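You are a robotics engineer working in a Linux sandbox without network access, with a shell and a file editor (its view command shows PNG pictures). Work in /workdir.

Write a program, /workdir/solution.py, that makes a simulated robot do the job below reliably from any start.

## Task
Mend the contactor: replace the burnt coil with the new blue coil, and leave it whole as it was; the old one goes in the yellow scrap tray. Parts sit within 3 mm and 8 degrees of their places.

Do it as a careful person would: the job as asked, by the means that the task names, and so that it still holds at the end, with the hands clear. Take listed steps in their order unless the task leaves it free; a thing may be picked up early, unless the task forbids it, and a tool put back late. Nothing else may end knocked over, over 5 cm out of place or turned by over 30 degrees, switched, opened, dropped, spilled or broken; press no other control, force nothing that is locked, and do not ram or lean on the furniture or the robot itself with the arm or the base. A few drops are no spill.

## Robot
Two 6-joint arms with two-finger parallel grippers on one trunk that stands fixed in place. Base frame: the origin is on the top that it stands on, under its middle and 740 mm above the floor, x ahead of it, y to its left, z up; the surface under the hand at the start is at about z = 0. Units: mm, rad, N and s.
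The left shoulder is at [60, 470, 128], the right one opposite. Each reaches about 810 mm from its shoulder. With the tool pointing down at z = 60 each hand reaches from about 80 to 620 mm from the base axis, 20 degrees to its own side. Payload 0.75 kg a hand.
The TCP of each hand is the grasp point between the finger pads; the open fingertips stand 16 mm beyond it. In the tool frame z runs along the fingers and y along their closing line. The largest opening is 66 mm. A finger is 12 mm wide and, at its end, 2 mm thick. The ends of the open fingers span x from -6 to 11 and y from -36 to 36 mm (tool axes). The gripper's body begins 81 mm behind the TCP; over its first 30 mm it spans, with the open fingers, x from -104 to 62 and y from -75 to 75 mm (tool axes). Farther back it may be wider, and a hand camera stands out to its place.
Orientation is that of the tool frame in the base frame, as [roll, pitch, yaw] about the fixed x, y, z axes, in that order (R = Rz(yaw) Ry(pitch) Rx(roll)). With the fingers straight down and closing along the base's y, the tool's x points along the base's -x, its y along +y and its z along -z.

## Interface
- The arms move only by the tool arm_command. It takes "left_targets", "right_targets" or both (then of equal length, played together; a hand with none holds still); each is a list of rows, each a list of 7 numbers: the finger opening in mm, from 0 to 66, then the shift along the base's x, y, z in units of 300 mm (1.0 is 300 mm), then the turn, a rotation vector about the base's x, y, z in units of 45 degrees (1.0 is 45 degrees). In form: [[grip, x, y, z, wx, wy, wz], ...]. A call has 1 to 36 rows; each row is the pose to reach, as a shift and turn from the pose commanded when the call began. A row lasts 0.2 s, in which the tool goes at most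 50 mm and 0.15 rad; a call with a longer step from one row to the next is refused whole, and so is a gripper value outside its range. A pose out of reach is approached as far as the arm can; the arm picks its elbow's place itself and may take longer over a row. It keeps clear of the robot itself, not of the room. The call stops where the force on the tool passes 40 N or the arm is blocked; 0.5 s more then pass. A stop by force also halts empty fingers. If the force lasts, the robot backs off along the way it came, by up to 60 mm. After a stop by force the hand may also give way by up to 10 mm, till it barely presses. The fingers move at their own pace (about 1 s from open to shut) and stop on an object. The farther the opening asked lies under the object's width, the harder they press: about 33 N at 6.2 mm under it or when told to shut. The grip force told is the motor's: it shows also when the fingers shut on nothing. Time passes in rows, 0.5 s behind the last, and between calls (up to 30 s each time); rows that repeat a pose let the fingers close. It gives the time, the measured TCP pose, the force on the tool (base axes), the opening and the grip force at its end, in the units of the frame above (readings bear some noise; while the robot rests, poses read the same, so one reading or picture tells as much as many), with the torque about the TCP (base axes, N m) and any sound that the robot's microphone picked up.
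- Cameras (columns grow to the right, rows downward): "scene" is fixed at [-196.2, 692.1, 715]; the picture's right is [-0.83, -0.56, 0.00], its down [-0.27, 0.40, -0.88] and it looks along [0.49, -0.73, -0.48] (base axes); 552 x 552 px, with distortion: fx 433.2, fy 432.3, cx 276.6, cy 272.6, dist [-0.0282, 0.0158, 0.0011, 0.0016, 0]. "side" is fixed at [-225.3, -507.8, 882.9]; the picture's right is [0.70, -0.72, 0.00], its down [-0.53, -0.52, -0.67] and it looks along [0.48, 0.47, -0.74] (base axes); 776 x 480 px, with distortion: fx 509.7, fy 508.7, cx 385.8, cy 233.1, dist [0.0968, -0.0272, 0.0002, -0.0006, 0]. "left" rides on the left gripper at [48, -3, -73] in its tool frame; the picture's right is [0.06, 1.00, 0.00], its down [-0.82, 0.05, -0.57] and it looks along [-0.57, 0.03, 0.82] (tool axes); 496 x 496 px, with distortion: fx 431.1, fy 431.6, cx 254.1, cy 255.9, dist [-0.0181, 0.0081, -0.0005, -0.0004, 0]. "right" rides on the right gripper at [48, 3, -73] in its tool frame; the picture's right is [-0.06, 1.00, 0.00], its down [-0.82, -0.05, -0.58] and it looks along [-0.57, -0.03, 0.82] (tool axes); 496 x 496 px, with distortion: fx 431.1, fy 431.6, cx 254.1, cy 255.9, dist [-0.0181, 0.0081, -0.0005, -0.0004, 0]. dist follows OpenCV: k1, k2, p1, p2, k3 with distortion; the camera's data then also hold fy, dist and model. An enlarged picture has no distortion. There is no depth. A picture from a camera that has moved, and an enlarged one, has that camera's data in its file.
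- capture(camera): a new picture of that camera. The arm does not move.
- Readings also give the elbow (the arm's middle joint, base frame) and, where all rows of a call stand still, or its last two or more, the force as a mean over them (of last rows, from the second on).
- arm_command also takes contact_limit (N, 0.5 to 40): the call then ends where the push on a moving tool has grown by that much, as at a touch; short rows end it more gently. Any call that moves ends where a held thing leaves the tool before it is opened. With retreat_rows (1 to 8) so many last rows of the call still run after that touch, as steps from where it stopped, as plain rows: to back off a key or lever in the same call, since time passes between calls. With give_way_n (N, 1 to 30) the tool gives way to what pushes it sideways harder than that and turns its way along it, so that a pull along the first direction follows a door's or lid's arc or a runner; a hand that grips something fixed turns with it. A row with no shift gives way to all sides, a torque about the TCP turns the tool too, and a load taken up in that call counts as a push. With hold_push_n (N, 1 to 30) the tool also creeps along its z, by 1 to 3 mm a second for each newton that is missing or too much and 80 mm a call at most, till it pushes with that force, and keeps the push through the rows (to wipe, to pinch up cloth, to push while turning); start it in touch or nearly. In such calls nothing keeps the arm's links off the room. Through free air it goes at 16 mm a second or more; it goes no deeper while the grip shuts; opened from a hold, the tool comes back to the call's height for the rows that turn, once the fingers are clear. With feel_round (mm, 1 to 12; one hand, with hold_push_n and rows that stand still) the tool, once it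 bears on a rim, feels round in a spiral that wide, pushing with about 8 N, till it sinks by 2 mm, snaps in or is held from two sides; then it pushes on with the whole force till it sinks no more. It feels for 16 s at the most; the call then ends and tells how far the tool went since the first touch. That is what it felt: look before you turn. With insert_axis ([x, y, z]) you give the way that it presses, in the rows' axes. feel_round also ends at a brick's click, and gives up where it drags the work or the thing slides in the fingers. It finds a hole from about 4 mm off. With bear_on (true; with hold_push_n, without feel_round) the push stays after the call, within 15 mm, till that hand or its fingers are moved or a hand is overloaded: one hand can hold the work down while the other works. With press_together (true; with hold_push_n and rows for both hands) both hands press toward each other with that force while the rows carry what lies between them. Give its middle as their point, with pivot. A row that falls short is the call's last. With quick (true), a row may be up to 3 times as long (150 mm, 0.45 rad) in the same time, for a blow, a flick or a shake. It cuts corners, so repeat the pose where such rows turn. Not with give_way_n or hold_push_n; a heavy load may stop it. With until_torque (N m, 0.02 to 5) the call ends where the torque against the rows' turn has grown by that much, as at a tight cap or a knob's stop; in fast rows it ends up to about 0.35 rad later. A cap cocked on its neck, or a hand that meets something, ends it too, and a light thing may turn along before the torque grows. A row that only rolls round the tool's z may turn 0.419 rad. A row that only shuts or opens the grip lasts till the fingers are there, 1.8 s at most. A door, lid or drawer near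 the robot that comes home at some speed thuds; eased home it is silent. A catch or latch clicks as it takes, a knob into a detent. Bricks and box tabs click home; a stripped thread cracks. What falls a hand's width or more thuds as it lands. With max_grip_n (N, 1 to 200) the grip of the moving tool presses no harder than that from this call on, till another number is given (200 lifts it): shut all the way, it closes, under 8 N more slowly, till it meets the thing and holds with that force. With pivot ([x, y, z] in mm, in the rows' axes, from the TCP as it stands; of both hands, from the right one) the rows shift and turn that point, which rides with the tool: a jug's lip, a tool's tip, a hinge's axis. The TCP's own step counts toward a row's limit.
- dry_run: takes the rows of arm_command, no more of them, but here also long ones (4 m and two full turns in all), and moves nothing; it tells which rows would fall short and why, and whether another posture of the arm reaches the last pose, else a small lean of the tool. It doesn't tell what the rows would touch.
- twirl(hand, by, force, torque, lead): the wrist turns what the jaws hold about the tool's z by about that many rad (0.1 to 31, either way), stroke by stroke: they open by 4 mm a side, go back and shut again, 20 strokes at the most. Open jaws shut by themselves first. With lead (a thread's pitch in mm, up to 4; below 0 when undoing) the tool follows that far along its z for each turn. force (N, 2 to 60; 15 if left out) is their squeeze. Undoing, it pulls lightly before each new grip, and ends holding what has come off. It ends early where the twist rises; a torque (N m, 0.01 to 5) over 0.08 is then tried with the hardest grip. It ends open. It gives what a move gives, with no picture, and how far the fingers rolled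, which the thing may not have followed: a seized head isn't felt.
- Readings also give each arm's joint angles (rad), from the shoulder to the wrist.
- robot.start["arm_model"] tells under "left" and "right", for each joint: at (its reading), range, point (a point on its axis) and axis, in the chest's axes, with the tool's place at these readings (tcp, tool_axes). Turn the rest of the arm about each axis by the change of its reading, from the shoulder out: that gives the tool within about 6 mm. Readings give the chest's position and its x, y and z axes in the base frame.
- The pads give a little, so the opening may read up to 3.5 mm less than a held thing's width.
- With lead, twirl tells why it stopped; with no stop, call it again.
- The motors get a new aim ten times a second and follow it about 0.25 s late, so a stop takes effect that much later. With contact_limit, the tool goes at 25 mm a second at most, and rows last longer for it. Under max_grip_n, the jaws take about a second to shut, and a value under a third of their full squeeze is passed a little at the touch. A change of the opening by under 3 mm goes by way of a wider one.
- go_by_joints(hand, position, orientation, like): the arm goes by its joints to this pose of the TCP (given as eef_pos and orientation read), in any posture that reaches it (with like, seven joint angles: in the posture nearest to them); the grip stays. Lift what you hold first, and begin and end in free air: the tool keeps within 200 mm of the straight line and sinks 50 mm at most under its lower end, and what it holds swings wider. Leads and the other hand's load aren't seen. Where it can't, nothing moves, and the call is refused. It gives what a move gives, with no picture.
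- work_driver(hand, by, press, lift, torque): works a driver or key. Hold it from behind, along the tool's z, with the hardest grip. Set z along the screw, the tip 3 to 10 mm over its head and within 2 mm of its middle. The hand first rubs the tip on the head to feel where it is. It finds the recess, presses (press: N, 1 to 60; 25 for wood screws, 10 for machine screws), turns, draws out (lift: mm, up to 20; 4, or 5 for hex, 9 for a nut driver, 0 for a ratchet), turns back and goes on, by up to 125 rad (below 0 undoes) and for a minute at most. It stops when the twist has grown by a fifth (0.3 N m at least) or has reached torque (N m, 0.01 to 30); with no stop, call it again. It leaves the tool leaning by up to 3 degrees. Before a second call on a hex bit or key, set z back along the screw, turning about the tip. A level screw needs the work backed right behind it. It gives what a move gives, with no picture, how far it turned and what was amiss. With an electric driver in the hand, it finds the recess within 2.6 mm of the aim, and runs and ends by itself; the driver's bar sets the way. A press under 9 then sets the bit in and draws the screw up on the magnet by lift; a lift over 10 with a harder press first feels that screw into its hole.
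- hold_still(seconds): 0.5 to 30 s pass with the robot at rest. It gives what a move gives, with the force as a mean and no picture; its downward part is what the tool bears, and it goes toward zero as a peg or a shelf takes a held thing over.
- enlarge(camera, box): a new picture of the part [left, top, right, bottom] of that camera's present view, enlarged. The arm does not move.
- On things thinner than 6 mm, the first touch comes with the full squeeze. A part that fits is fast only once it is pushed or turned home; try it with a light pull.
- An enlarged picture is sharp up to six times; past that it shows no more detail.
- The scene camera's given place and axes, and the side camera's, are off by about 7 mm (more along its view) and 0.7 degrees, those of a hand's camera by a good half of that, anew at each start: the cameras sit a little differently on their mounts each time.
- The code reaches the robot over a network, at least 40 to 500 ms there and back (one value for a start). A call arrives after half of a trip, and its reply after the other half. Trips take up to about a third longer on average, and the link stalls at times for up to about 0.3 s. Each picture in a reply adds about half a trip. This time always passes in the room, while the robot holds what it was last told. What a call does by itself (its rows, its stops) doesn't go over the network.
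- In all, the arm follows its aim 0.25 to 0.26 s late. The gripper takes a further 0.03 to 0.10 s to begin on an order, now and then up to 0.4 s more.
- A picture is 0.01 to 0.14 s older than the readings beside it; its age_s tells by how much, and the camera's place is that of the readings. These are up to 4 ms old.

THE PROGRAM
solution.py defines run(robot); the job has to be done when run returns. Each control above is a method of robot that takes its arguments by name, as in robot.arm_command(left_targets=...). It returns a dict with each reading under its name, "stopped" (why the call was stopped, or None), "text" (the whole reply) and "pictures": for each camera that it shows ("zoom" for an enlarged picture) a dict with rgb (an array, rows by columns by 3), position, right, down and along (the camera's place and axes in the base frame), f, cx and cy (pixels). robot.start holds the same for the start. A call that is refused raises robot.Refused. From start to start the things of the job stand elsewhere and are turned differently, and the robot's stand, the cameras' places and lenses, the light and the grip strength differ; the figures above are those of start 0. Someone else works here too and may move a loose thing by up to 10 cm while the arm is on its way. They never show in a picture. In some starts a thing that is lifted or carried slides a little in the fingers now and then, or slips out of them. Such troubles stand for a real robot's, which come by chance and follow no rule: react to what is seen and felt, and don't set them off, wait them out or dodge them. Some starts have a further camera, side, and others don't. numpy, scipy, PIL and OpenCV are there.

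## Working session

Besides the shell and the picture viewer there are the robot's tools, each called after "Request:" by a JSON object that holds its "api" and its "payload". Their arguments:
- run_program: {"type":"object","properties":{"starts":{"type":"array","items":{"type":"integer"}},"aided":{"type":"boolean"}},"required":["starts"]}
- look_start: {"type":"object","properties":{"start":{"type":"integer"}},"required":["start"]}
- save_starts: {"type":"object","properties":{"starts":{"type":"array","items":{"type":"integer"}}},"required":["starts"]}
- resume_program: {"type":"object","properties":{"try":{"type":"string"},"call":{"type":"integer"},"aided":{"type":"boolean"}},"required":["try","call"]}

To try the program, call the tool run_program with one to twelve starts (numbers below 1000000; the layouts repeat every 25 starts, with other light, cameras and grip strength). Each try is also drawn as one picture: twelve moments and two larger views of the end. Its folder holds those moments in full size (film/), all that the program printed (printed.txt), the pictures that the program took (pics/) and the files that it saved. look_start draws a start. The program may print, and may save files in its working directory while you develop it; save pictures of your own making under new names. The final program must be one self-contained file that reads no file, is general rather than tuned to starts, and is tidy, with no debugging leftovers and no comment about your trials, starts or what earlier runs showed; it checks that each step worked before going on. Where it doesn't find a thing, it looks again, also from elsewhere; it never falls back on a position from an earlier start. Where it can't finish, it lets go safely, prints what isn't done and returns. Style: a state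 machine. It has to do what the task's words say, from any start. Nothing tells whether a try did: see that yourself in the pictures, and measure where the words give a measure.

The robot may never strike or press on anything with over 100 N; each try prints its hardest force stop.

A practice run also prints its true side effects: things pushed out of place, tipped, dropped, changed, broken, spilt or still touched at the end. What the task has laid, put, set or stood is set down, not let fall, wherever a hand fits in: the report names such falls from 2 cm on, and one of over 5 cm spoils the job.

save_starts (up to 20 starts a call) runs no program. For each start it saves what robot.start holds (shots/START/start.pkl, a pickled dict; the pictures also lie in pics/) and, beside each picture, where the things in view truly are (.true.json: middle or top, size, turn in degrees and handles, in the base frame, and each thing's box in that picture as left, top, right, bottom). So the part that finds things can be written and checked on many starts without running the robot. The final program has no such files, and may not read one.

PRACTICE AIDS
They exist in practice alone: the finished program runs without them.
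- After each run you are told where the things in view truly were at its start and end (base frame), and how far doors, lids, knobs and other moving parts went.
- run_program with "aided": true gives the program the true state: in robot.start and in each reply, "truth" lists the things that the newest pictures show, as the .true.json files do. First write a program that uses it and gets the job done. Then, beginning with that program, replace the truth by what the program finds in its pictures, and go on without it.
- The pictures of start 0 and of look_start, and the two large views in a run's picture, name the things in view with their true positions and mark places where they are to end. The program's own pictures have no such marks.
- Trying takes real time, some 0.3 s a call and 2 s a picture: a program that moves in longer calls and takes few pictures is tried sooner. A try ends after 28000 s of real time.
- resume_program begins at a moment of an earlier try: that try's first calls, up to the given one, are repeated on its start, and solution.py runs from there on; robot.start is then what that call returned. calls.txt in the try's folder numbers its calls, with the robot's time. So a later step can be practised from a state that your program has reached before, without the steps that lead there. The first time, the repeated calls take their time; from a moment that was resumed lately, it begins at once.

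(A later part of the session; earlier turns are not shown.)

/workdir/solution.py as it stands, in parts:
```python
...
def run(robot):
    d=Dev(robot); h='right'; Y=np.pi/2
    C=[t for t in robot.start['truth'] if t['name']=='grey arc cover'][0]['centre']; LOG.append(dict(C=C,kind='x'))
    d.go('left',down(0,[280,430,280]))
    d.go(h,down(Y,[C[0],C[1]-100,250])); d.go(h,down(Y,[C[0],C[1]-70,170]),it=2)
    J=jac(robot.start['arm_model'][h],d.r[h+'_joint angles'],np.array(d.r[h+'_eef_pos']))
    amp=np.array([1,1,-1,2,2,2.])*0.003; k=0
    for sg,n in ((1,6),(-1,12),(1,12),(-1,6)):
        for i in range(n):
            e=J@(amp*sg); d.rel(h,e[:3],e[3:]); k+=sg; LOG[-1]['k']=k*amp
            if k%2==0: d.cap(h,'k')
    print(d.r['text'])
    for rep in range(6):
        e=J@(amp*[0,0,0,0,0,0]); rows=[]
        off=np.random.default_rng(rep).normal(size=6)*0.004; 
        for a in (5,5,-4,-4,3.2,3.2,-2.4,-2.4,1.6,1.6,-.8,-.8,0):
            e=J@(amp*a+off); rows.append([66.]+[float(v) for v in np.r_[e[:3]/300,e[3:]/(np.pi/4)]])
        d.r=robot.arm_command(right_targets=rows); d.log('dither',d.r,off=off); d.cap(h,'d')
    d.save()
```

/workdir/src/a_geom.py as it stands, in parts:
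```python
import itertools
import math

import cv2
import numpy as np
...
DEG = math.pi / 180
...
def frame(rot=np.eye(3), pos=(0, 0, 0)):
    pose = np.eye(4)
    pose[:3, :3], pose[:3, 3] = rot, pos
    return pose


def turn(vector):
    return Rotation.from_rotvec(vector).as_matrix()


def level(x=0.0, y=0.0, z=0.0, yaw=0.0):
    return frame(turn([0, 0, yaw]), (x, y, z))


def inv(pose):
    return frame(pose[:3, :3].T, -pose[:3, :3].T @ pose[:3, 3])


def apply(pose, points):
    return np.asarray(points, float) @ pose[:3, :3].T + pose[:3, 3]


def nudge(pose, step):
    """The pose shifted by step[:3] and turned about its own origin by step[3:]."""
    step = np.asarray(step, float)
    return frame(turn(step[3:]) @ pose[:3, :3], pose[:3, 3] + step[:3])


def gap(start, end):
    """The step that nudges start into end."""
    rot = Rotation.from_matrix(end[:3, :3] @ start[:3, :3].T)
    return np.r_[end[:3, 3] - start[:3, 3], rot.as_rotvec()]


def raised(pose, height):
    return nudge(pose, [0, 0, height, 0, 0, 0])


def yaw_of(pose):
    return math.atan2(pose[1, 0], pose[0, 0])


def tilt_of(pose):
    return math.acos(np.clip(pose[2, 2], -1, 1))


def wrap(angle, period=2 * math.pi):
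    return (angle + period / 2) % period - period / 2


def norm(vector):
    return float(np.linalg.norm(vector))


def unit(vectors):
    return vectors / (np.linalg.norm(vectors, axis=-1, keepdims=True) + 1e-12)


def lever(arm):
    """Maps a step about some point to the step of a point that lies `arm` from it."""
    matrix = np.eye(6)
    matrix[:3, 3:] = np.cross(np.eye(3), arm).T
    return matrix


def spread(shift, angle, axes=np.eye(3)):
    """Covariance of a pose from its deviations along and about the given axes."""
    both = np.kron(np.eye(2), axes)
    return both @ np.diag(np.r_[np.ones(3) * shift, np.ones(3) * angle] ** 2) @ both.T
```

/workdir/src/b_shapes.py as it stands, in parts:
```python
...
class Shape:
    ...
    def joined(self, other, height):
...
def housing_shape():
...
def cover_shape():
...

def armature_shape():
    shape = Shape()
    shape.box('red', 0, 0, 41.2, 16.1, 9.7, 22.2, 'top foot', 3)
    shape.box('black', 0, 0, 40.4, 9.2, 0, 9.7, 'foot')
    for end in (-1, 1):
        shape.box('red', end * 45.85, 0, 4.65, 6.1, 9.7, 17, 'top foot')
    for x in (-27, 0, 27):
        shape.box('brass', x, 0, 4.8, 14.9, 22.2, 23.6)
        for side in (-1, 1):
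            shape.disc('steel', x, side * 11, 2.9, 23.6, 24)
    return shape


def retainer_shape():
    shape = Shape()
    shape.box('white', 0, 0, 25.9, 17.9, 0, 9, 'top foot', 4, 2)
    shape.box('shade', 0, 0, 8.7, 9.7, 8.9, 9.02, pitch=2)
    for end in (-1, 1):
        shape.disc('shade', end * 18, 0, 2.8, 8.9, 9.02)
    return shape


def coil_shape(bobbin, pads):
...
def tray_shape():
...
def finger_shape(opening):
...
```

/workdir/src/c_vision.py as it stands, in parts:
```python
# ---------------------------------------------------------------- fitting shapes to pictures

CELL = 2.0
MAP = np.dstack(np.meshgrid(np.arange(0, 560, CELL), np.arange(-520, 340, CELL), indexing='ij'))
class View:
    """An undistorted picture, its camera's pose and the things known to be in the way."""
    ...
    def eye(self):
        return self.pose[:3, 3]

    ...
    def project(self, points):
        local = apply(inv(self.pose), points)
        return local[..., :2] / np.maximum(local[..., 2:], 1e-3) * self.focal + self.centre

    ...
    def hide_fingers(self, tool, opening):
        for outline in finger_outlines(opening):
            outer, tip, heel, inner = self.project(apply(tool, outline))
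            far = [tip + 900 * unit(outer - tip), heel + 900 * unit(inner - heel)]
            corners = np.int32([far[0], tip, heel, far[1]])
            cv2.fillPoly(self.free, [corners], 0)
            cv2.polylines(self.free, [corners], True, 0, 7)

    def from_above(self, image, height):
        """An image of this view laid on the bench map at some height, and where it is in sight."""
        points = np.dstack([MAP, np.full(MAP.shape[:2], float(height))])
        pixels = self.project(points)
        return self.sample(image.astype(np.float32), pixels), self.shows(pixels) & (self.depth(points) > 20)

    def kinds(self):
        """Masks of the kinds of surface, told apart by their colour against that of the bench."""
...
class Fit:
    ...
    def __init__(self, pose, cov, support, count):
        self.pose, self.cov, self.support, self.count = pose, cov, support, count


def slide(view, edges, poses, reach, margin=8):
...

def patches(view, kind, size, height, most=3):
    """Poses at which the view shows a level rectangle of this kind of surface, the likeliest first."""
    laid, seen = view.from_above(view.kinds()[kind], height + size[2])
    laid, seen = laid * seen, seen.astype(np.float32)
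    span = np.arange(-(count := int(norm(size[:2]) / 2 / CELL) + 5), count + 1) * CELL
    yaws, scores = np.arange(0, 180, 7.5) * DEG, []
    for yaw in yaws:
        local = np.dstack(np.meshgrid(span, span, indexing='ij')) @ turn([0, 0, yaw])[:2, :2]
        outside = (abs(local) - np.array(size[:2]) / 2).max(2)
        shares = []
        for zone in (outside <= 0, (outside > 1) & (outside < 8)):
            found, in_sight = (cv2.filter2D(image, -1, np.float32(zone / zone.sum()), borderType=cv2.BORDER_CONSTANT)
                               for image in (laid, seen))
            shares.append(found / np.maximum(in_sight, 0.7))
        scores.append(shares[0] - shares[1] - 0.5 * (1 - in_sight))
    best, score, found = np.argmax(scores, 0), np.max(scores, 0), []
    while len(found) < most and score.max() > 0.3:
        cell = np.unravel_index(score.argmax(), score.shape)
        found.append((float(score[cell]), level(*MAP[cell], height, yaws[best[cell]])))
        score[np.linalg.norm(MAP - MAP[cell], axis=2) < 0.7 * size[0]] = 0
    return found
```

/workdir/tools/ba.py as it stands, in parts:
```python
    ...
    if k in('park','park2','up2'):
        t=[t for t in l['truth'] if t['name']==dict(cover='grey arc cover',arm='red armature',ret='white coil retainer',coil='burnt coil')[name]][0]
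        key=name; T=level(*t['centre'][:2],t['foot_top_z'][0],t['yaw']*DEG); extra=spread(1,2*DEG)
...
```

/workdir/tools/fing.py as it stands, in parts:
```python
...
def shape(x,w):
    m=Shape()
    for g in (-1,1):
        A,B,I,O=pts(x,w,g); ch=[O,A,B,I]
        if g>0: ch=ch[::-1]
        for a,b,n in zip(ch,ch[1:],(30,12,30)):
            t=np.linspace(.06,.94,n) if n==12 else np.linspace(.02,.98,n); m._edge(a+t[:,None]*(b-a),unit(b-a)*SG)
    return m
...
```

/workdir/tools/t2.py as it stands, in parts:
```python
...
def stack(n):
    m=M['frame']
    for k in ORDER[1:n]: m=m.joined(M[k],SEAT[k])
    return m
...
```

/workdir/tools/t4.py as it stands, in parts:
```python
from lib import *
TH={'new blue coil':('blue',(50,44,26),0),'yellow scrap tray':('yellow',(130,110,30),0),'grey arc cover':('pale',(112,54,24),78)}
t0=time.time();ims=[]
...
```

View /workdir/view/a.png

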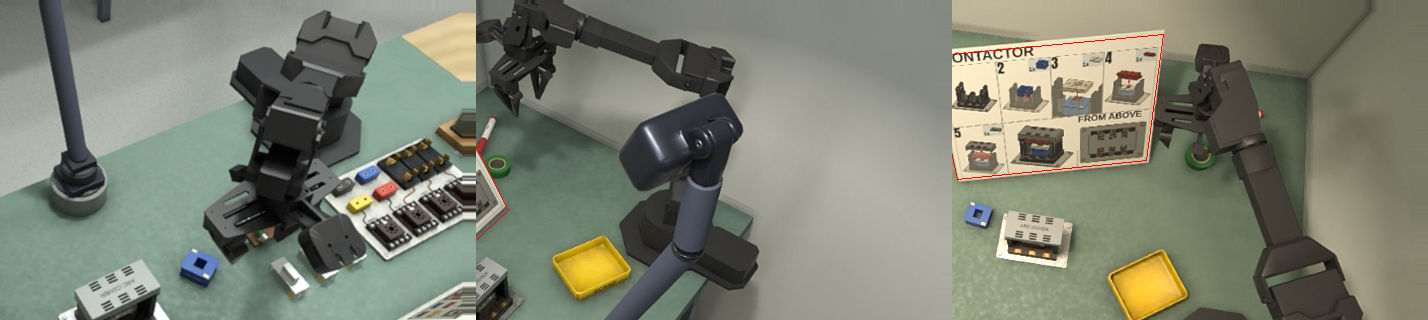

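```bash
cd /workdir && python - <<'EOF'
s=open('src/c_vision.py').read()
i=s.index('def patches(')
s=s[:i]+'''def patches(view, kind, size, height, most=3):
    """Poses at which the view shows a level rectangle of this kind of surface, the likeliest first."""
    laid, seen = view.from_above(view.kinds()[kind], height + size[2])
    laid, seen = laid * seen, seen.astype(np.float32)
    cells, count = np.argwhere(laid > 0.5), int(norm(size[:2]) / 2 / CELL) + 4
    if len(cells) < 20:
        return []
    window = tuple(slice(max(low - count, 0), high + count) for low, high in zip(cells.min(0), cells.max(0)))
    places, span = MAP[window], np.arange(-count, count + 1) * CELL
    yaws, scores = np.arange(0, 180, 10) * DEG, []
    for yaw in yaws:
        local = np.dstack(np.meshgrid(span, span, indexing='ij')) @ turn([0, 0, yaw])[:2, :2]
        outside = (abs(local) - np.array(size[:2]) / 2).max(2)
        shares = []
        for zone in (outside <= 0, (outside > 1) & (outside < 9)):
            found, in_sight = (cv2.filter2D(image[window], -1, np.float32(zone / zone.sum()),
                                            borderType=cv2.BORDER_CONSTANT) for image in (laid, seen))
            shares.append(found / np.maximum(in_sight, 0.6))
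        scores.append(shares[0] - shares[1] - 0.4 * (1 - in_sight))
    best, score, found = np.argmax(scores, 0), np.max(scores, 0), []
    while len(found) < most and score.max() > 0.25:
        cell = np.unravel_index(score.argmax(), score.shape)
        found.append(level(*places[cell], height, yaws[best[cell]]))
        score[np.linalg.norm(places - places[cell], axis=2) < 0.7 * size[0]] = 0
    return found


'''
s=s.replace("CELL = 2.0","CELL = 2.5")
s=s.replace('''    def from_above(''','''    def hide_box(self, pose, size):
        corners = self.project(apply(pose, box_corners(size)))
        outline = cv2.convexHull(np.int32(np.clip(corners, -3000, 3000)))
        cv2.fillPoly(self.free, [outline], 0)
        cv2.polylines(self.free, [outline], True, 0, 5)

    def from_above(''')
s=s.replace('''        self.pose, self.cov, self.support, self.count = pose, cov, support, count
''','''        self.pose, self.cov, self.support, self.count = pose, cov, support, count
        self.good = support > 0.6 and count >= 40
''')
open('src/c_vision.py','w').write(s)
g=open('src/a_geom.py').read()
g=g.replace("import math\n","import math\nfrom enum import Enum, auto\n",1)
g=g.replace('''def lever(arm):''','''def box_corners(size):
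    return np.array(list(itertools.product((-0.5, 0.5), (-0.5, 0.5), (0, 1)))) * size


def lever(arm):''')
open('src/a_geom.py','w').write(g.rstrip()+'\n\n')
EOF
cat > src/d_arm.py <<'EOF'
# ---------------------------------------------------------------- the arms

OPEN = 66.0
FINGERTIP = 16.0
DOWN = frame(np.diag([1.0, -1.0, -1.0]))
JOINTS = [0, 1, 3, 4, 5, 6]
UPPER_ARM, FOREARM, HAND = 306.0, 300.0, 200.0
PLAY = np.array([0.0015, 0.008, 0.005, 0.002, 0.002, 0.002])    # half the dead band of each joint
JOINT_ERROR = np.array([1.0, 1.0, 1.2, 1.8, 2.5, 4.0]) * DEG


class Setback(Exception):
    """Something did not go as planned; the step is to be taken up again."""


def heading_of(tool):
    """The way that a downward hand's camera looks."""
    return math.atan2(-tool[1, 0], -tool[0, 0])


def downward(x, y, z, heading):
    return level(x, y, z, heading + math.pi) @ DOWN


class Arm:
    """One arm with its camera. It learns from its pictures how far its readings are off.

    The filter's state: six joint offsets, a pose error that drifts as the arm moves, and the
    x, y and yaw of the contactor.
    """

    def __init__(self, robot, side):
        self.robot, self.side, self.reply = robot, side, robot.start
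        self.model = robot.start['arm_model'][side]
        self.chest = np.array(robot.start['chest position'], float)
        self.shoulder = self.chest + self.model['point'][1]
        self.drift = spread(1.0, 0.25 * DEG)
        self.state = np.zeros(15)
        self.cov = np.diag(np.r_[JOINT_ERROR ** 2, np.diag(self.drift), np.zeros(3)])
        self.slack = np.zeros(6)
        self.grip = OPEN
        self.load = None        # the part in the fingers
        self.hold = None        # its pose in the tool frame
        self.mount, self.mount_known = None, False
        self.view_of(robot.start['pictures'][side])

    # ---- readings

    def reading(self, name):
        return self.reply[f'{self.side}_{name}']

    @property
    def read_pose(self):
        return frame(Rotation.from_euler('xyz', self.reading('orientation')).as_matrix(), self.reading('eef_pos'))

    def jacobian(self):
        moved, columns = np.eye(4), []
        for joint in JOINTS:
            point, axis = apply(moved, self.model['point'][joint]), moved[:3, :3] @ self.model['axis'][joint]
            columns.append(np.r_[np.cross(axis, self.reading('eef_pos') - self.chest - point), axis])
            swing = turn(axis * (self.reading('joint angles')[joint] - self.model['at'][joint]))
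            moved = frame(swing, point - swing @ point) @ moved
        return np.array(columns).T

    def effect(self):
        """How the filter's state shifts and turns the tool."""
        return np.hstack([self.jacobian(), np.eye(6), np.zeros((6, 3))])

    @property
    def pose(self):
        return nudge(self.read_pose, self.effect() @ self.state)

    # ---- seeing

    def look(self):
        return self.view_of(self.robot.capture(camera=self.side)['pictures'][self.side])

    def view_of(self, picture):
        view, opening = View(picture), self.reading('opening')
        if not self.mount_known and self.load is None:
            tool = self.read_pose
            arm = lever(tool[:3, 3] - view.eye)
            fingers = locate(view, finger_shape(opening), tool, arm @ spread(4, 0.25 * DEG) @ arm.T)
            self.mount_known = fingers.support > 0.85
            self.mount = inv(fingers.pose if fingers.good else tool) @ view.pose
        view.pose = self.pose @ self.mount
        view.hide_fingers(self.pose, opening)
        return view

    def sight(self, view, shape, pose, doubt, others=(), landmark=False, learn=True):
        """Fits a thing that is at `pose` up to the covariance `doubt`; gives its pose or None."""
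        seen = -lever(pose[:3, 3] - self.pose[:3, 3]) @ self.effect()
        seen[[0, 1, 5], [12, 13, 14]] = landmark
        expected = seen @ self.cov @ seen.T + doubt
        fit = locate(view, shape, pose, expected, others)
        surprise = gap(pose, fit.pose)
        if not fit.good or surprise @ np.linalg.solve(expected, surprise) > 50:
            return None
        in_view = inv(view.pose) @ fit.pose
        if learn:
            gain = self.cov @ seen.T @ np.linalg.inv(expected)
            self.state += gain @ surprise
            self.cov -= gain @ (expected - fit.cov) @ gain.T
            view.pose = self.pose @ self.mount
        return view.pose @ in_view

    def set_landmark(self, pose):
        self.state[12:] = *pose[:2, 3], yaw_of(pose)
        self.cov[12:], self.cov[:, 12:] = 0, 0
        self.cov[12:, 12:] = np.diag([15, 15, 8 * DEG]) ** 2

    @property
    def landmark(self):
        return level(*self.state[12:14], 0, self.state[14])

    # ---- posture

    def wrist_roll(self, tool):
        away = tool[:2, 3] - self.shoulder[:2]
        return wrap(math.atan2(away[1], away[0]) - heading_of(tool))

    def posture(self, tool):
        """How far the wrist is from the shoulder at this pose of the tool, and where the elbow is."""
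        wrist = apply(tool, (0, 0, -HAND)) - self.shoulder
        reach, out = norm(wrist), norm(wrist[:2])
        rise = math.atan2(wrist[2], out) + math.acos(
            np.clip((UPPER_ARM ** 2 + reach ** 2 - FOREARM ** 2) / (2 * UPPER_ARM * reach), -1, 1))
        return reach, self.shoulder + UPPER_ARM * np.r_[wrist[:2] / out * math.cos(rise), math.sin(rise)]

    def line(self, start, end, pace):
        """Poses from start to end, turning the way that the wrist can."""
        swing = wrap(heading_of(end) - heading_of(start))
        swing += 2 * math.pi * round((self.wrist_roll(start) - self.wrist_roll(end) - swing) / (2 * math.pi))
        rest = gap(start, nudge(end, [0, 0, 0, 0, 0, -swing]))
        count = math.ceil(max(norm(rest[:3]) / pace, (abs(swing) + norm(rest[3:])) / 0.125, 1))
        return [nudge(nudge(start, rest * share), [0, 0, 0, 0, 0, swing * share])
                for share in np.arange(1, count + 1) / count]

    # ---- moving

    def command(self, steps, **options):
        """Runs rows, each a step from the commanded pose; gives why they were stopped, or None."""
        rows = [[float(value) for value in (self.grip, *step[:3] / 300, *step[3:] / (45 * DEG))] for step in steps]
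        before = self.read_pose
        self.reply = self.robot.arm_command(**{f'{self.side}_targets': rows}, **options)
        moved = gap(before, self.read_pose)
        kept = np.ones(15)
        kept[6:12] = 0.98 * math.exp(-norm(moved[:3]) / 300 - norm(moved[3:]) / 2)
        self.state *= kept
        self.cov *= np.outer(kept, kept)
        self.cov[6:12, 6:12] += (1 - kept[6] ** 2) * self.drift
        if self.load and self.reading('opening') < self.load.size[1] - 8:
            name, self.load.pose, self.load = self.load.name, self.pose @ self.hold, None
            raise Setback(f'the {name} slipped out of the fingers')
        return self.reply['stopped']

    def follow(self, poses, **options):
        """Takes the tool through the poses, first taking up the slack of the joints that are to turn."""
        while poses:
            batch, poses = poses[:20], poses[20:]
            jacobian, error = self.jacobian(), self.effect() @ self.state
            steps = [gap(self.read_pose, nudge(pose, -error)) for pose in batch]
            first, last = np.linalg.solve(jacobian, np.array([steps[:3][-1], steps[-1] - ([0] + steps)[-2]]).T).T
            take_up = (PLAY * np.sign(first) - self.slack) * np.clip(abs(first) / 0.002 - 0.5, 0, 1)
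            self.slack = np.clip(self.slack + take_up + last * min(len(steps) - 1, 3), -PLAY, PLAY)
            stopped = self.command(paced([step + jacobian @ take_up for step in steps]), **options)
            if stopped:
                return stopped
        return None

    def move(self, target, pace=30, **options):
        stopped = self.follow(self.line(self.pose, target, pace), **options)
        if stopped:
            raise Setback(f'the {self.side} arm was stopped: {stopped}')

    def settle(self, target, tolerance=1.5, tries=3):
        for _ in range(tries):
            if miss(self.pose, target) < tolerance:
                break
            self.move(target, 12)

    def press(self, force, seconds, **options):
        """Lets the tool sink until it bears on something with this force."""
        self.command([np.zeros(6)] * round(seconds / 0.2), hold_push_n=force, insert_axis=[0, 0, -1], **options)

    def set_fingers(self, opening):
        self.grip = opening
        self.command([np.zeros(6)] * 2)

    def let_go(self):
        if self.load:
            self.load.pose, self.load = self.pose @ self.hold, None
        self.set_fingers(OPEN)


def paced(steps):
    """The steps, with more put between wherever one row would be too long."""
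    rows, last = [], np.zeros(6)
    for step in steps:
        change = gap(nudge(np.eye(4), last), nudge(np.eye(4), step))
        count = math.ceil(max(norm(change[:3]) / 48, norm(change[3:]) / 0.145, 1))
        rows += [last + (step - last) * (index + 1) / count for index in range(count)]
        last = step
    return rows


def miss(pose, target):
    """How far apart two poses are, as felt some 40 mm from their origin."""
    step = gap(pose, target)
    return max(norm(step[:3]), 40 * norm(step[3:]))


EOF
cat > src/e_room.py <<'EOF'
# ---------------------------------------------------------------- room to move

HOUSING = (150.0, 100.0, 86.0)
POSTS = (112.0, 76.0)
CLUTTER_TOP = 55.0          # nothing that lies on the bench is taller
LONGEST_REACH = 588.0
WALL_GAP = 485.0            # how far to the contactor's right the side wall lets the elbow go
MAST_RADIUS = 45.0
LEAFLET_WIDTH, LEAFLET_HEIGHT, LEAFLET_LEAN = 420.0, 265.0, 0.5
# The corners of the gripper's body and camera, and the fingertips, in the tool frame.
BULK = np.array([(x, side * y, z) for side in (-1, 1) for x, y, z in (
    (-104, 25, -81), (-30, 75, -81), (30, 75, -81), (66, 18, -62), (40, 18, -55), (5, 38, 10))])


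class Room:
    """What is known of the free bench, the leaflet and the contactor, and the routes that follow."""

    def __init__(self):
        self.housing = None
        self.top = 102.0
        self.leaflet = None     # a pose on its foot line, x pointing behind it
        self.ends = (-LEAFLET_WIDTH, LEAFLET_WIDTH)
        self.bare = np.zeros(MAP.shape[:2], bool)

    def is_bare(self, points):
        cells = np.round((points[..., :2] - MAP[0, 0]) / CELL).astype(int)
        inside = np.clip(cells, 0, np.array(self.bare.shape) - 1)
        return self.bare[inside[..., 0], inside[..., 1]] & (inside == cells).all(-1)

    def chart(self, view):
        """Enters the bare bench that a view shows; only a steep view can tell that a place is taken."""
        bench, seen = view.from_above(view.kinds()['bench'], 0)
        bench = cv2.medianBlur(np.uint8(bench > 0.5), 3) > 0
        slant = np.linalg.norm(MAP - view.eye[:2], axis=2) / view.eye[2]
        self.bare = np.where(seen & (slant < 0.6), bench, self.bare | (bench & seen & (slant < 1.5)))
        if self.leaflet is not None:
            span = np.arange(0, LEAFLET_WIDTH, 5.0)
            self.ends = [side * span[np.r_[self.is_bare(apply(self.leaflet, np.outer(span, (0, side, 0)) + (30, 0, 0)))[:-1],
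                                           True].argmax()] for side in (-1, 1)]

    def find_leaflet(self, view):
        """Looks for a long straight line where the bench ends at something wide and pale."""
        bench, seen = view.from_above(view.kinds()['bench'], 0)
        bench, other = (bench > 0.5) & seen, (bench <= 0.5) & seen
        rows = int(60 / CELL)
        foot = bench[:-rows - 1] & np.lib.stride_tricks.sliding_window_view(other[1:], rows, 0)[:-1].all(2)
        points = MAP[:-rows - 1][foot]
        points = points[points[:, 0] > self.housing[0, 3] + HOUSING[1] / 2]
        best = points[:0]
        for yaw in np.arange(-35, 36) * DEG:
            depth = points @ (math.cos(yaw), math.sin(yaw))
            near = abs(depth - depth[:, None]) < 1.5 * CELL
            if len(points) and near.sum(1).max() > len(best):
                best, facing = points[near[near.sum(1).argmax()]], yaw
        if len(best) * CELL > 90:
            self.leaflet = level(*best.mean(0), 0, facing)
        return self.leaflet is not None

    def leaflet_gap(self, points):
        """The least distance of the points from the leaflet, and the level way in which it grows."""
        if self.leaflet is None:
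            return np.inf, np.zeros(3)
        local = apply(inv(self.leaflet), points)
        gaps = np.c_[LEAFLET_LEAN * local[:, 2] - local[:, 0], self.ends[0] - local[:, 1],
                     local[:, 1] - self.ends[1], local[:, 2] - LEAFLET_HEIGHT]
        return gaps.max(1).min(), -self.leaflet[:3, 0]

    def margins(self, arm, tool):
        """For each limit on a pose of the tool: the room to spare, and the way that gives more."""
        bulk = apply(tool, BULK)
        reach, elbow = arm.posture(tool)
        outward = np.r_[unit(tool[:2, 3] - arm.shoulder[:2]), 0]
        wall = arm.shoulder[1] - 35 if self.housing is None else self.housing[1, 3] - WALL_GAP
        leaflet, forward = self.leaflet_gap(bulk)
        return [(LONGEST_REACH - reach, -outward),
                (elbow[1] - wall if arm.side == 'right' else arm.shoulder[1] + 60 - elbow[1], outward),
                (norm(tool[:2, 3] - arm.shoulder[:2]) - 170, outward),
                (leaflet - 15, forward),
                (np.linalg.norm(bulk[:, :2], axis=1).min() - MAST_RADIUS, np.r_[unit(tool[:2, 3]), 0])]

    def margin(self, arm, tool, beside_housing=True):
        spare = [room for room, _ in self.margins(arm, tool)] + [150 * (2.9 - abs(arm.wrist_roll(tool)))]
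        if beside_housing and self.housing is not None:
            local = apply(inv(self.housing) @ tool, BULK)
            spare.append(np.c_[abs(local[:, :2]) - np.array(POSTS) / 2, local[:, 2] - self.top].max(1).min() - 6)
        return min(spare)

    def eased(self, arm, tool):
        """The pose, shifted sideways as far as its limits ask."""
        for _ in range(30):
            spare, way = min(self.margins(arm, tool), key=lambda limit: limit[0])
            if spare >= 0:
                break
            tool = nudge(tool, np.r_[way * min(1 - spare, 10), 0, 0, 0])
        return tool

    def aloft(self, arm, tool):
        """The pose, raised until the fingers and their load pass over everything near."""
        points = apply(tool, [(5, -40, FINGERTIP), (5, 0, FINGERTIP), (5, 40, FINGERTIP)])
        if arm.load:
            points = np.vstack([points, apply(tool @ arm.hold, box_corners(arm.load.size))])
        floor = self.top + 15
        if self.housing is not None:
            beside = (abs(apply(inv(self.housing), points)[:, :2]) - np.array(POSTS) / 2).max(1).min()
            floor = max(CLUTTER_TOP, floor - 1.2 * max(beside - 25, 0))
        return raised(tool, max(floor - points[:, 2].min(), 0))

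    def travel(self, arm, target):
        """Takes the tool to the target, or as little over it as is safe to move at."""
        start, end = self.aloft(arm, arm.pose), self.aloft(arm, target)
        if start[2, 3] > arm.pose[2, 3] + 4:
            arm.move(start, 12)
        route = [self.aloft(arm, self.eased(arm, self.aloft(arm, pose)))
                 for pose in arm.line(arm.pose, end, 22 if arm.load else 32)]
        stopped = arm.follow(route + route[-1:])
        if stopped:
            raise Setback(f'the {arm.side} arm was stopped: {stopped}')
        arm.settle(route[-1], 6, 2)

    def viewpoint(self, arm, point, height, slant):
        """A pose with the camera `height` over a point and that point `slant` ahead of the vertical, or None."""
        best, least = None, np.inf
        for heading in heading_of(arm.pose) + np.arange(-6, 6) * 30 * DEG:
            back = (height * math.tan(slant) - arm.mount[0, 3]) * np.array([math.cos(heading), math.sin(heading)])
            ideal = self.aloft(arm, downward(*point[:2] - back, point[2] + height + arm.mount[2, 3], heading))
            tool = self.eased(arm, ideal)
            shift = norm(tool[:3, 3] - ideal[:3, 3])
            cost = shift + 12 * abs(arm.wrist_roll(tool) - arm.wrist_roll(arm.pose))
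            if shift < 0.4 * height and self.margin(arm, tool) > -1 and cost < least:
                best, least = tool, cost
        return best


EOF
cat > src/f_job.py <<'EOF'
# ---------------------------------------------------------------- the job

HALF_TURN = level(yaw=math.pi)
TRAY_FLOOR = 4.0
SURVEY_POINTS = ((250, -70), (200, -270), (380, -300), (130, -30), (380, -90), (260, 100), (110, 130),
                 (260, -400), (380, 100), (110, -260), (200, 240))
MOST_SETBACKS = 10


class Thing:
    """A loose thing. Heights: `seat` and `entry` of its foot in the contactor, `grip` of the TCP over its foot."""

    def __init__(self, name, shape, size, kind, seat=None, entry=None, grip=None):
        self.name, self.shape, self.size, self.kind = name, shape, np.array(size, float), kind
        self.seat, self.entry, self.grip = seat, entry, grip
        self.pose = None


class State(Enum):
    SURVEY = auto()
    FIND = auto()
    GRASP = auto()
    LIFT = auto()
    PARK = auto()
    SCRAP = auto()
    FIT = auto()
    CHECK = auto()
    RECOVER = auto()
    FINISH = auto()
    GIVE_UP = auto()
    END = auto()


def on_level(pose, height):
    return level(*pose[:2, 3], height, yaw_of(pose))


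def loose(shift, angle):
    """The doubt about a thing that lies flat."""
    return spread([shift, shift, 0.6], np.array([0.3, 0.3, angle]) * DEG)


class Job:
    def __init__(self, robot):
        self.robot = robot
        self.left, self.right = Arm(robot, 'left'), Arm(robot, 'right')
        self.room = Room()
        self.housing = housing_shape()
        self.cover = Thing('arc cover', cover_shape(), (112, 54, 24), 'pale', 78, 85.2, 22)
        self.armature = Thing('armature', armature_shape(), (101, 32, 24), 'red', 60, 75.5, 22)
        self.retainer = Thing('retainer', retainer_shape(), (52, 36, 9), 'pale', 46, 55, 18.5)
        self.burnt = Thing('burnt coil', coil_shape('burnt', 'steel'), (50, 44, 26), 'dark', 20, 55, 29)
        self.new = Thing('new coil', coil_shape('blue', 'brass'), (50, 44, 26), 'blue', 20, 55, 29)
        self.tray = Thing('scrap tray', tray_shape(), (130, 110, 30), 'yellow')
        self.stack = [self.burnt, self.retainer, self.armature, self.cover]
        self.steps = [(self.cover, State.PARK), (self.armature, State.PARK), (self.retainer, State.PARK),
                      (self.burnt, State.SCRAP), (self.new, State.FIT), (self.retainer, State.FIT),
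                      (self.armature, State.FIT), (self.cover, State.FIT)]
        self.hand = self.right
        self.setbacks = 0
        self.surveyed = False

    @property
    def part(self):
        return self.steps[0][0]

    def run(self):
        handlers = {State.SURVEY: self.survey, State.FIND: self.find, State.GRASP: self.grasp,
                    State.LIFT: self.lift, State.PARK: self.park, State.SCRAP: self.scrap, State.FIT: self.fit,
                    State.CHECK: self.check, State.RECOVER: self.recover, State.FINISH: self.finish,
                    State.GIVE_UP: self.give_up}
        state = State.SURVEY
        while state is not State.END:
            try:
                state = handlers[state]()
            except (Setback, self.robot.Refused) as setback:
                print(f'{state.name}: {setback}')
                self.setbacks += 1
                if state is State.GIVE_UP:
                    return
                state = State.RECOVER if self.setbacks <= MOST_SETBACKS else State.GIVE_UP

    # ---- looking

    def seat(self, part):
        return raised(self.room.housing, part.seat)

    def seated(self, but=None):
        return [(part.shape, self.seat(part)) for part in self.stack if part is not but]

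    def look(self, arm):
        """A picture from a hand's camera. It measures how the load is held and recalibrates on the contactor."""
        view = arm.look()
        if arm.load:
            self.measure_hold(arm, view)
            view.hide_box(arm.pose @ arm.hold, arm.load.size)
        if arm is self.right and self.room.housing is not None and norm(view.eye - arm.landmark[:3, 3]) < 420:
            if arm.sight(view, self.housing, arm.landmark, spread(0.2, 0.05 * DEG), self.seated(), True) is not None:
                self.room.housing = arm.landmark
            if not arm.load:
                self.room.chart(view)
        return view

    def measure_hold(self, arm, view):
        tool = arm.pose
        for shift, angle in ((1.5, 2), (5, 8)):
            doubt = spread([shift, 0.7, shift], np.array([1, angle, 1]) * DEG, tool[:3, :3])
            fit = locate(view, arm.load.shape, tool @ arm.hold, doubt)
            if fit.good:
                arm.hold = inv(tool) @ fit.pose
                return
        raise Setback(f'cannot make out the {arm.load.name} in the fingers')

    def see(self, arm, view, thing, shift=4.0, angle=4.0):
        """Measures a thing near where it was last; tells whether it is there."""
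        others = [(self.housing, self.room.housing)] + self.seated(thing)
        prior = self.seat(thing) if thing in self.stack else thing.pose
        doubt = loose(1.2, 1.5) if thing in self.stack else loose(shift, angle)
        pose = arm.sight(view, thing.shape, prior, doubt, others)
        if pose is not None:
            thing.pose = on_level(pose, prior[2, 3])
        return pose is not None

    def spot(self, arm, view, thing):
        """Finds a thing anywhere on the bench in a view; tells whether it did."""
        others = [(self.housing, self.room.housing)] + self.seated(thing)
        for guess in patches(view, thing.kind, thing.size, 0):
            if self.room.leaflet_gap(guess[None, :3, 3])[0] < 0:
                continue
            square = thing.size[0] < 1.3 * thing.size[1]
            for yaw in (0, math.pi / 2) if square else (0,):
                pose = arm.sight(view, thing.shape, guess @ level(yaw=yaw), loose(5, 5), others, learn=False)
                if pose is not None:
                    if thing.pose is not None and abs(wrap(yaw_of(pose) - yaw_of(thing.pose))) > math.pi / 2:
                        pose = pose @ HALF_TURN
                    thing.pose = on_level(pose, 0)
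                    return True
        return False

    def use(self, arm):
        """Makes this the working hand, and gets the other out of its way."""
        if arm is not self.hand:
            self.rest(self.hand)
        self.hand = arm

    def rest(self, arm):
        self.room.travel(arm, downward(arm.shoulder[0] + 250, 0.85 * arm.shoulder[1], 230, 0))

    def overlook(self, point):
        """A wide view of a point on the bench from whichever hand gets there, or None."""
        for arm in [self.hand] if self.hand.load else [self.right, self.left]:
            pose = self.room.viewpoint(arm, np.r_[point, 0], 290, (12 if arm.load else 24) * DEG)
            if pose is not None:
                self.use(arm)
                self.room.travel(arm, pose)
                return self.look(arm)
        return None

    def leads(self, thing):
        """Points of the bench worth a look: where the thing was, where fixed cameras hint, and all over."""
        last = [] if thing.pose is None else [thing.pose[:2, 3]]
        yield from last
        for camera in [name for name in ('scene', 'side') if name in self.robot.start['pictures']]:
            view = View(self.robot.capture(camera=camera)['pictures'][camera])
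            for guess in patches(view, thing.kind, thing.size, 0, 2):
                if self.room.leaflet_gap(guess[None, :3, 3])[0] > -20:
                    yield guess[:2, 3]
        yield from sorted(SURVEY_POINTS, key=lambda point: sum(norm(point - place) for place in last))

    def search(self, thing):
        for point in self.leads(thing):
            view = self.overlook(point)
            if view and self.spot(self.hand, view, thing):
                return
        raise Setback(f'cannot find the {thing.name}')

    def find_contactor(self):
        arm, whole = self.right, self.housing
        for part in self.stack:
            whole = whole.joined(part.shape, part.seat)
        for point in SURVEY_POINTS:
            pose = self.room.viewpoint(arm, np.r_[point, 50], 270, 26 * DEG)
            if pose is None:
                continue
            self.room.travel(arm, pose)
            view = arm.look()
            for guess in patches(view, 'pale', self.cover.size, self.cover.seat, 5):
                facing = guess[:2, 0] @ (arm.shoulder[:2] - guess[:2, 3]) > 0
                arm.set_landmark(on_level(guess if facing else guess @ HALF_TURN, 0))
                if arm.sight(view, whole, arm.landmark, spread(0.2, 0.05 * DEG), (), True) is not None:
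                    self.room.housing = arm.landmark
                    return
        raise Setback('cannot find the contactor')

    # ---- planning

    def grasps(self, part, pose, arms, leans=(0,)):
        """The ways to take a part that lies at a pose, as (room to spare, arm, tool pose)."""
        inside = pose[2, 3] > 10 and norm(pose[:2, 3] - self.room.housing[:2, 3]) < 15
        for arm, flip, lean in itertools.product(arms, (np.eye(4), HALF_TURN), leans):
            tips = pose @ flip @ frame(turn([0, lean * DEG, 0]), (0, 0, part.grip - FINGERTIP + abs(lean) / 12))
            tool = tips @ DOWN @ frame(pos=(-3, 0, -FINGERTIP))
            spare = min(self.room.margin(arm, tool, not inside), self.room.margin(arm, raised(tool, 55)))
            yield spare, arm, tool

    def choose_grasp(self, part):
        """The right hand upright and the part's own way round if that has room, else whatever has most."""
        upright = list(self.grasps(part, part.pose, [self.right]))
        if part is self.new:
            upright.sort(key=lambda way: abs(way[1].wrist_roll(way[2])) - min(way[0], 25) / 8)
        options = upright + sorted(self.grasps(part, part.pose, [self.left]), key=lambda way: -way[0])
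        options.append(max(self.grasps(part, part.pose, [self.right, self.left], (0, -15, 15, -28, 28)),
                           key=lambda way: way[0]))
        spare, arm, tool = next((way for way in options if way[0] >= 0), options[-1])
        if spare < -20:
            raise Setback(f'no hand can reach the {part.name}')
        return arm, inv(part.pose) @ tool

    def choose_place(self, arm):
        """Bare bench for the load, where the right hand can take it up again with ease."""
        part, options = arm.load, []
        half = np.maximum(part.size[:2] / 2 + 14, (40, 50))
        footprint = np.array(list(itertools.product(*(np.linspace(-end, end, 15) for end in half), (0,))))
        for place, yaw in itertools.product(MAP[::6, ::6].reshape(-1, 2), (0, -45, 45, 90)):
            pose = level(*place, 0, yaw_of(self.room.housing) + yaw * DEG)
            if not self.room.is_bare(place) or not self.room.is_bare(apply(pose, footprint)).all():
                continue
            if self.room.margin(self.right, downward(*place, 60, math.pi / 2), False) < -60:
                continue
            for pose in (pose, pose @ HALF_TURN) if part is self.new else (pose,):
                tool = pose @ inv(arm.hold)
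                again = [way[0] for way in self.grasps(part, pose, [self.right])]
                spare = min(self.room.margin(arm, tool), self.room.margin(arm, raised(tool, 55)),
                            max(again) if part is self.new else again[0])
                distance = norm(place - self.room.housing[:2, 3])
                turned = abs(arm.wrist_roll(tool) - arm.wrist_roll(arm.pose))
                options.append((min(spare, 50) - 0.15 * abs(distance - 180) - 5 * turned, spare, pose))
        _, spare, pose = max(options, key=lambda option: option[0] + 100 * (option[1] > 0), default=(0, -99, None))
        if spare < -10:
            raise Setback(f'no bare place for the {part.name}')
        return pose

    def take_place(self, thing):
        local = (MAP - thing.pose[:2, 3]) @ thing.pose[:2, :2]
        self.room.bare &= (abs(local) > thing.size[:2] / 2 + 5).any(2)

    # ---- handling

    def align(self, arm, goal, tolerance, tries):
        """Moves the load to goal(), looking after each move."""
        for _ in range(tries):
            arm.move(goal() @ inv(arm.hold), 10)
            self.look(arm)
            error = gap(arm.pose @ arm.hold, goal())
            if max(norm(error[:2]), abs(error[2]) / 3, 40 * norm(error[3:])) < tolerance:
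                return

    def lower_onto(self, arm, pose):
        """Sets the load down at a pose on a flat surface; tells whether it came to rest there."""
        arm.move(raised(pose, 34) @ inv(arm.hold), 12)
        self.look(arm)
        arm.follow(arm.line(arm.pose, raised(pose, 8) @ inv(arm.hold), 5), contact_limit=16)
        arm.press(3, 1.6)
        if (arm.pose @ arm.hold)[2, 3] > pose[2, 3] + 6.5:
            self.look(arm)
            arm.press(3, 1.6)
        return (arm.pose @ arm.hold)[2, 3] < pose[2, 3] + 6.5

    def withdraw(self, arm):
        arm.let_go()
        arm.move(raised(arm.pose, 32), 8)

    def inspect(self, arm, pose, part):
        """A view of a part from a little behind and above the hand's way of holding it."""
        tool = downward(*pose[:2, 3], pose[2, 3] + part.size[2] + 65, heading_of(arm.pose))
        self.room.travel(arm, tool @ frame(pos=(35, 0, 0)))
        return self.look(arm)

    # ---- states

    def survey(self):
        self.rest(self.left)
        self.find_contactor()
        middle = self.room.housing[:3, 3]
        self.room.travel(self.right, self.room.housing @ frame(pos=(110, 0, 185)) @ DOWN)
        self.look(self.right)
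        for side in (0, -100, 60):
            self.room.travel(self.right, downward(middle[0] - 40, middle[1] + side, 230, 0))
            if self.room.find_leaflet(self.look(self.right)):
                break
        for point in SURVEY_POINTS[1:4]:
            view = self.overlook(point)
            for thing in (self.tray, self.new):
                if view and thing.pose is None:
                    self.spot(self.hand, view, thing)
        for thing in (self.tray, self.new):
            if thing.pose is None:
                self.search(thing)
        self.surveyed = True
        return State.FIND

    def find(self):
        """Brings a hand over the step's part and measures where that is."""
        part = self.part
        if part in self.stack:
            part.pose = self.seat(part)
        for _ in range(3):
            arm, self.approach = self.choose_grasp(part)
            self.use(arm)
            self.room.travel(arm, raised(part.pose @ self.approach @ frame(pos=(30, 0, 0)), 65))
            view = self.look(arm)
            if self.see(arm, view, part, 6, 5):
                return State.GRASP
            if part in self.stack:
                raise Setback(f'cannot make out the {part.name} in the contactor')
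            if not self.spot(arm, view, part):
                self.search(part)
        raise Setback(f'cannot get a close look at the {part.name}')

    def grasp(self):
        arm, part = self.hand, self.part
        hover = part.size[2] - part.grip + FINGERTIP + 12
        for height, tolerance in ((hover, 3.0), (0, 1.6)):
            for _ in range(4):
                target = raised(part.pose @ self.approach, height)
                if height:
                    arm.move(target, 15)
                elif arm.follow(arm.line(arm.pose, target, 5), contact_limit=20):
                    raise Setback(f'the fingers met something at the {part.name}')
                arm.settle(target, tolerance, 2)
                if not self.see(arm, self.look(arm), part, 2, 2):
                    raise Setback(f'the {part.name} is no longer under the hand')
                if miss(arm.pose, raised(part.pose @ self.approach, height)) < tolerance + 0.6:
                    break
        arm.set_fingers(0)
        if abs(arm.reading('opening') + 1 - part.size[1]) > 4:
            raise Setback(f'the fingers did not get the {part.name}')
        arm.load, arm.hold = part, inv(self.approach)
        return State.LIFT

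    def lift(self):
        arm, part = self.hand, self.part
        if part in self.stack:
            self.stack.remove(part)
            self.room.top = HOUSING[2]
            arm.move(raised(arm.pose, part.entry - part.seat + 8), 4)
        else:
            arm.move(raised(arm.pose, 25), 6)
        self.look(arm)
        ideal = DOWN @ frame(pos=(0, 0, -part.grip))
        flip = HALF_TURN if arm.hold[0, 0] < 0 else np.eye(4)
        arm.hold = arm.hold @ flip
        awkward = arm is self.left or miss(arm.hold, ideal) > 9
        return State.PARK if awkward and self.steps[0][1] is State.FIT else self.steps[0][1]

    def park(self):
        arm, part = self.hand, self.part
        for _ in range(3):
            place = self.choose_place(arm)
            self.room.travel(arm, place @ inv(arm.hold))
            landed = self.lower_onto(arm, place)
            part.pose = place
            self.take_place(part)
            if landed:
                self.withdraw(arm)
                part.pose = on_level(part.pose, 0)
                return State.CHECK if self.steps[0][1] is State.PARK else State.FIND
        raise Setback(f'something is in the way of the {part.name}')

    def scrap(self):
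        arm, tray = self.hand, self.tray
        for _ in range(3):
            options = [raised(tray.pose @ level(*shift, 0, yaw * DEG), TRAY_FLOOR)
                       for shift in itertools.product((-12, 0, 12), (-6, 0, 6)) for yaw in range(0, 360, 30)]
            place = max(options, key=lambda pose: self.ease_of(arm, pose @ inv(arm.hold)))
            self.room.travel(arm, raised(place, 70) @ inv(arm.hold))
            offset, view = inv(tray.pose) @ place, self.look(arm)
            if self.see(arm, view, tray, 6, 4):
                self.room.travel(arm, tray.pose @ offset @ inv(arm.hold))
                if self.see(arm, self.look(arm), tray, 3, 3) and self.lower_onto(arm, tray.pose @ offset):
                    self.withdraw(arm)
                    self.burnt.pose = on_level(self.burnt.pose, TRAY_FLOOR)
                    return State.CHECK
            elif not self.spot(arm, view, tray):
                self.search(tray)
        raise Setback('cannot set the burnt coil down in the tray')

    def ease_of(self, arm, tool):
        spare = min(self.room.margin(arm, tool), self.room.margin(arm, raised(tool, 55)))
        return min(spare, 30) - 6 * abs(arm.wrist_roll(tool) - arm.wrist_roll(arm.pose))

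    def fit(self):
        arm, part = self.hand, self.part
        self.room.travel(arm, self.seat(part) @ inv(arm.hold))
        self.align(arm, lambda: raised(self.room.housing, part.entry + 22), 2.5, 2)
        for attempt in range(4):
            self.align(arm, lambda: raised(self.room.housing, part.entry + 5), 0.8, 6)
            arm.press(5, 1.2 + (part.entry - part.seat) / 14)
            if self.depth_left(arm) > part.entry - part.seat - 2.5:
                arm.press(8, 0.4, feel_round=3 + attempt)
            elif self.depth_left(arm) > 1.5:
                arm.press(10, 2.0)
            if self.depth_left(arm) < 1.5:
                self.withdraw(arm)
                self.stack.append(part)
                self.room.top = max(HOUSING[2], part.seat + part.size[2])
                return State.CHECK
        raise Setback(f'the {part.name} does not go in')

    def depth_left(self, arm):
        self.look(arm)
        return (arm.pose @ arm.hold)[2, 3] - arm.load.seat

    def check(self):
        """Looks whether the part is where the step was to bring it."""
        arm, (part, goal) = self.hand, self.steps[0]
        view = self.inspect(arm, part.pose, part)
        if not self.see(arm, view, part, 3, 3):
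            if part in self.stack:
                self.stack.remove(part)
            raise Setback(f'the {part.name} is not where it was put')
        if goal is State.FIT and norm(part.pose[:2, 3] - self.room.housing[:2, 3]) > 1.8:
            raise Setback(f'the {part.name} sits off its place')
        self.steps.pop(0)
        self.setbacks = 0
        return State.FIND if self.steps else State.FINISH

    def recover(self):
        arm = self.hand
        if not self.surveyed:
            return State.SURVEY
        if not self.steps:
            return State.FINISH
        if arm.load:
            return State.PARK
        self.withdraw(arm)
        return State.FIND

    def finish(self):
        self.rest(self.right)
        print('The contactor is mended and the burnt coil lies in the scrap tray.')
        return State.END

    def give_up(self):
        print('Not done: ' + ', '.join(f'{goal.name.lower()} the {part.name}' for part, goal in self.steps))
        if self.hand.load:
            for _ in range(2):
                self.hand.press(3, 5.0)
        self.withdraw(self.hand)
        self.rest(self.hand)
        return State.END


def run(robot):
    Job(robot).run()
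EOF
cat > dev/trace.py <<'EOF'


# ==== development tracing (not part of the final program)
import pickle as _pk, time as _tm, traceback as _tb, sys as _sys
np.set_printoptions(precision=1, suppress=True, linewidth=200)
_L = dict(views=[], fits=[], lines=[]); _J = [None]; _T = [0, None]
def _say(*a): _L['lines'].append(f'{_T[0]:6.1f} ' + ' '.join(str(x) for x in a))
def _f(p): return f'({p[0,3]:.1f} {p[1,3]:.1f} {p[2,3]:.1f} y{yaw_of(p)/DEG:.1f} t{min(tilt_of(p),math.pi-tilt_of(p))/DEG:.1f})'
def _name(shape):
    j = _J[0]
    for k, v in (vars(j).items() if j else ()):
        if v is shape or getattr(v, 'shape', None) is shape: return k
    return 'whole' if len(shape.boxes) else 'fingers'
_vi = View.__init__
def _vinit(self, pic):
    _vi(self, pic); self.n = len(_L['views'])
    _L['views'].append(dict(jpg=cv2.imencode('.jpg', self.rgb, [1, 97])[1], focal=self.focal, centre=self.centre, truth=_T[1], t=_T[0]))
View.__init__ = _vinit
_loc = locate
def locate(view, shape, prior, cov, others=(), **k):
    f = _loc(view, shape, prior, cov, others, **k)
    if f.count:
        g = gap(prior, f.pose)
        _L['fits'].append(dict(n=view.n, name=_name(shape), cam=view.pose.copy(), pose=f.pose, prior=prior, cov=cov, sup=f.support, count=f.count,
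                               free=np.packbits(view.free), others=[(_name(s), p) for s, p in others]))
        _say(f'   v{view.n} {_name(shape)} {f.support:.2f}/{f.count}', _f(f.pose), f'd {norm(g[:3]):.1f} {norm(g[3:])/DEG:.1f} m{g@np.linalg.solve(cov,g):.0f}')
    return f
_cmd = Arm.command
def _command(self, steps, **o):
    try: return _cmd(self, steps, **o)
    finally:
        _T[0] = self.reply['t']
        _say(f' {self.side[0]} #{_N[0]} {_sys._getframe(1).f_code.co_name[:6]} n{len(steps)} g{self.grip:.0f}', _f(self.pose), f"o{self.reading('opening'):.1f} F", np.array(self.reading('ft_force')),
             ' '.join(f'{k[:4]}={v}' for k, v in o.items() if k != 'insert_axis'), (self.reply['stopped'] or '')[:150],
             ' | '.join(l for l in self.reply['text'].split('\n') if not l.startswith(('left', 'right', 'chest', 't:', 'stopped', 'truth')))[:260])
Arm.command = _command
def _wrap(name):
    fn = getattr(Job, name)
    def w(self, *a):
        _J[0] = self; _say('==', name.upper(), self.steps[0][0].name if self.steps else '')
        try: return fn(self, *a)
        except Exception as e: _say('!!', repr(e)); raise
    setattr(Job, name, w)
for _s in State:
    if hasattr(Job, _s.name.lower()): _wrap(_s.name.lower())
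_N = [0]
class _Robot:
    def __init__(s, r): s.r = r; s.start = r.start; s.Refused = r.Refused
    def __getattr__(s, k):
        def call(**a):
            _N[0] += 1; r = getattr(s.r, k)(**a)
            if 'truth' in r:
                if k == 'capture':
                    for t in r['truth']:
                        if 'centre' in t and any(w in t['name'] for w in ('coil', 'arc', 'armat', 'tray')):
                            key = t['name']; val = (t['centre'], t['yaw'], t.get('tilt'))
                            if _TR.get(key) != val: _TR[key] = val; _say('      TRUE', key, *val)
                _T[1] = r['truth']
            return r
        return call
_TR = {}
_run = run
def run(robot):
    t0 = _tm.process_time()
    try: _run(_Robot(robot))
    except Exception: print(_tb.format_exc()[-900:]); _say(_tb.format_exc())
    j = _J[0]
    if j: _L['room'] = dict(vars(j.room)); _say('offsets', j.right.state[:6] / DEG, j.left.state[:6] / DEG)
    _say('cpu', round(_tm.process_time() - t0), 'pictures', len(_L['views']))
    open('trace.txt', 'w').write('\n'.join(_L['lines'])); _pk.dump(_L, open('log.pkl', 'wb'))
EOF
cat > build.sh <<'EOF'
#!/bin/bash
cd /workdir; cat src/*.py > solution.py; [ "$1" = final ] || cat dev/trace.py >> solution.py; python -m py_compile solution.py && wc -l solution.py
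EOF
chmod +x build.sh; ./build.sh
```

```text
1406 solution.py
```

Request:
{"api": "run_program", "payload": {"starts": [0], "aided": true}}

```text
start 0: the program ran to its end; ended at 337 s after 234 calls; force stops 0; side effects: none; picture: runs/009_start0/film.png
truly, at the start (base frame, mm): new blue coil middle [359.0, -128.0, 13.0], turned 43.0 degrees; white coil retainer middle [250.0, -70.0, 51.0], turned -90.0 degrees; grey arc cover middle [250.0, -70.0, 90.0], turned -90.0 degrees; burnt coil middle [250.0, -70.0, 33.0], turned -90.0 degrees; scrap tray top [130.0, -291.0, 4.0], turned -55.0 degrees; clear fuse cover middle [320.0, 330.0, 18.0], turned -90.0 degrees; leaflet middle [554.0, 510.0, 133.0], turned -90.0 degrees; green fuse middle [220.0, 317.0, 15.0], turned -90.0 degrees; clear fuse cover middle [320.0, 270.0, 18.0], turned -90.0 degrees; insulating tape middle [495.0, -400.0, 10.0], turned 90.0 degrees; red fuse middle [220.0, 271.0, 15.0], turned -90.0 degrees; yellow scrap tray middle [130.0, -291.0, 15.0], turned -55.0 degrees; clear fuse cover middle [320.0, 210.0, 18.0], turned -90.0 degrees; green fuse middle [220.0, 225.0, 15.0], turned -90.0 degrees; marker pen middle [595.0, -470.0, 9.0], turned 115.0 degrees
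truly, at the end (base frame, mm): new blue coil middle [251.0, -70.0, 33.0], turned 90.0 degrees; white coil retainer middle [251.0, -70.0, 51.0], turned -90.0 degrees; red armature middle [250.0, -70.0, 72.0], turned -90.0 degrees; grey arc cover middle [250.0, -70.0, 90.0], turned -90.0 degrees; burnt coil middle [129.0, -281.0, 17.0], turned -55.0 degrees; scrap tray top [130.0, -291.0, 4.0], turned -55.0 degrees; clear fuse cover middle [320.0, 330.0, 18.0], turned -90.0 degrees; green fuse middle [220.0, 317.0, 15.0], turned -90.0 degrees; clear fuse cover middle [320.0, 270.0, 18.0], turned -90.0 degrees; red fuse middle [220.0, 271.0, 15.0], turned -90.0 degrees; clear fuse cover middle [320.0, 210.0, 18.0], turned -90.0 degrees; green fuse middle [220.0, 225.0, 15.0], turned -90.0 degrees; insulating tape middle [495.0, -400.0, 10.0], turned 90.0 degrees; leaflet middle [554.0, 510.0, 133.0], turned -90.0 degrees; yellow scrap tray middle [130.0, -291.0, 15.0], turned -55.0 degrees; marker pen middle [595.0, -470.0, 9.0], turned 115.0 degrees
The contactor is mended and the burnt coil lies in the scrap tray.
```

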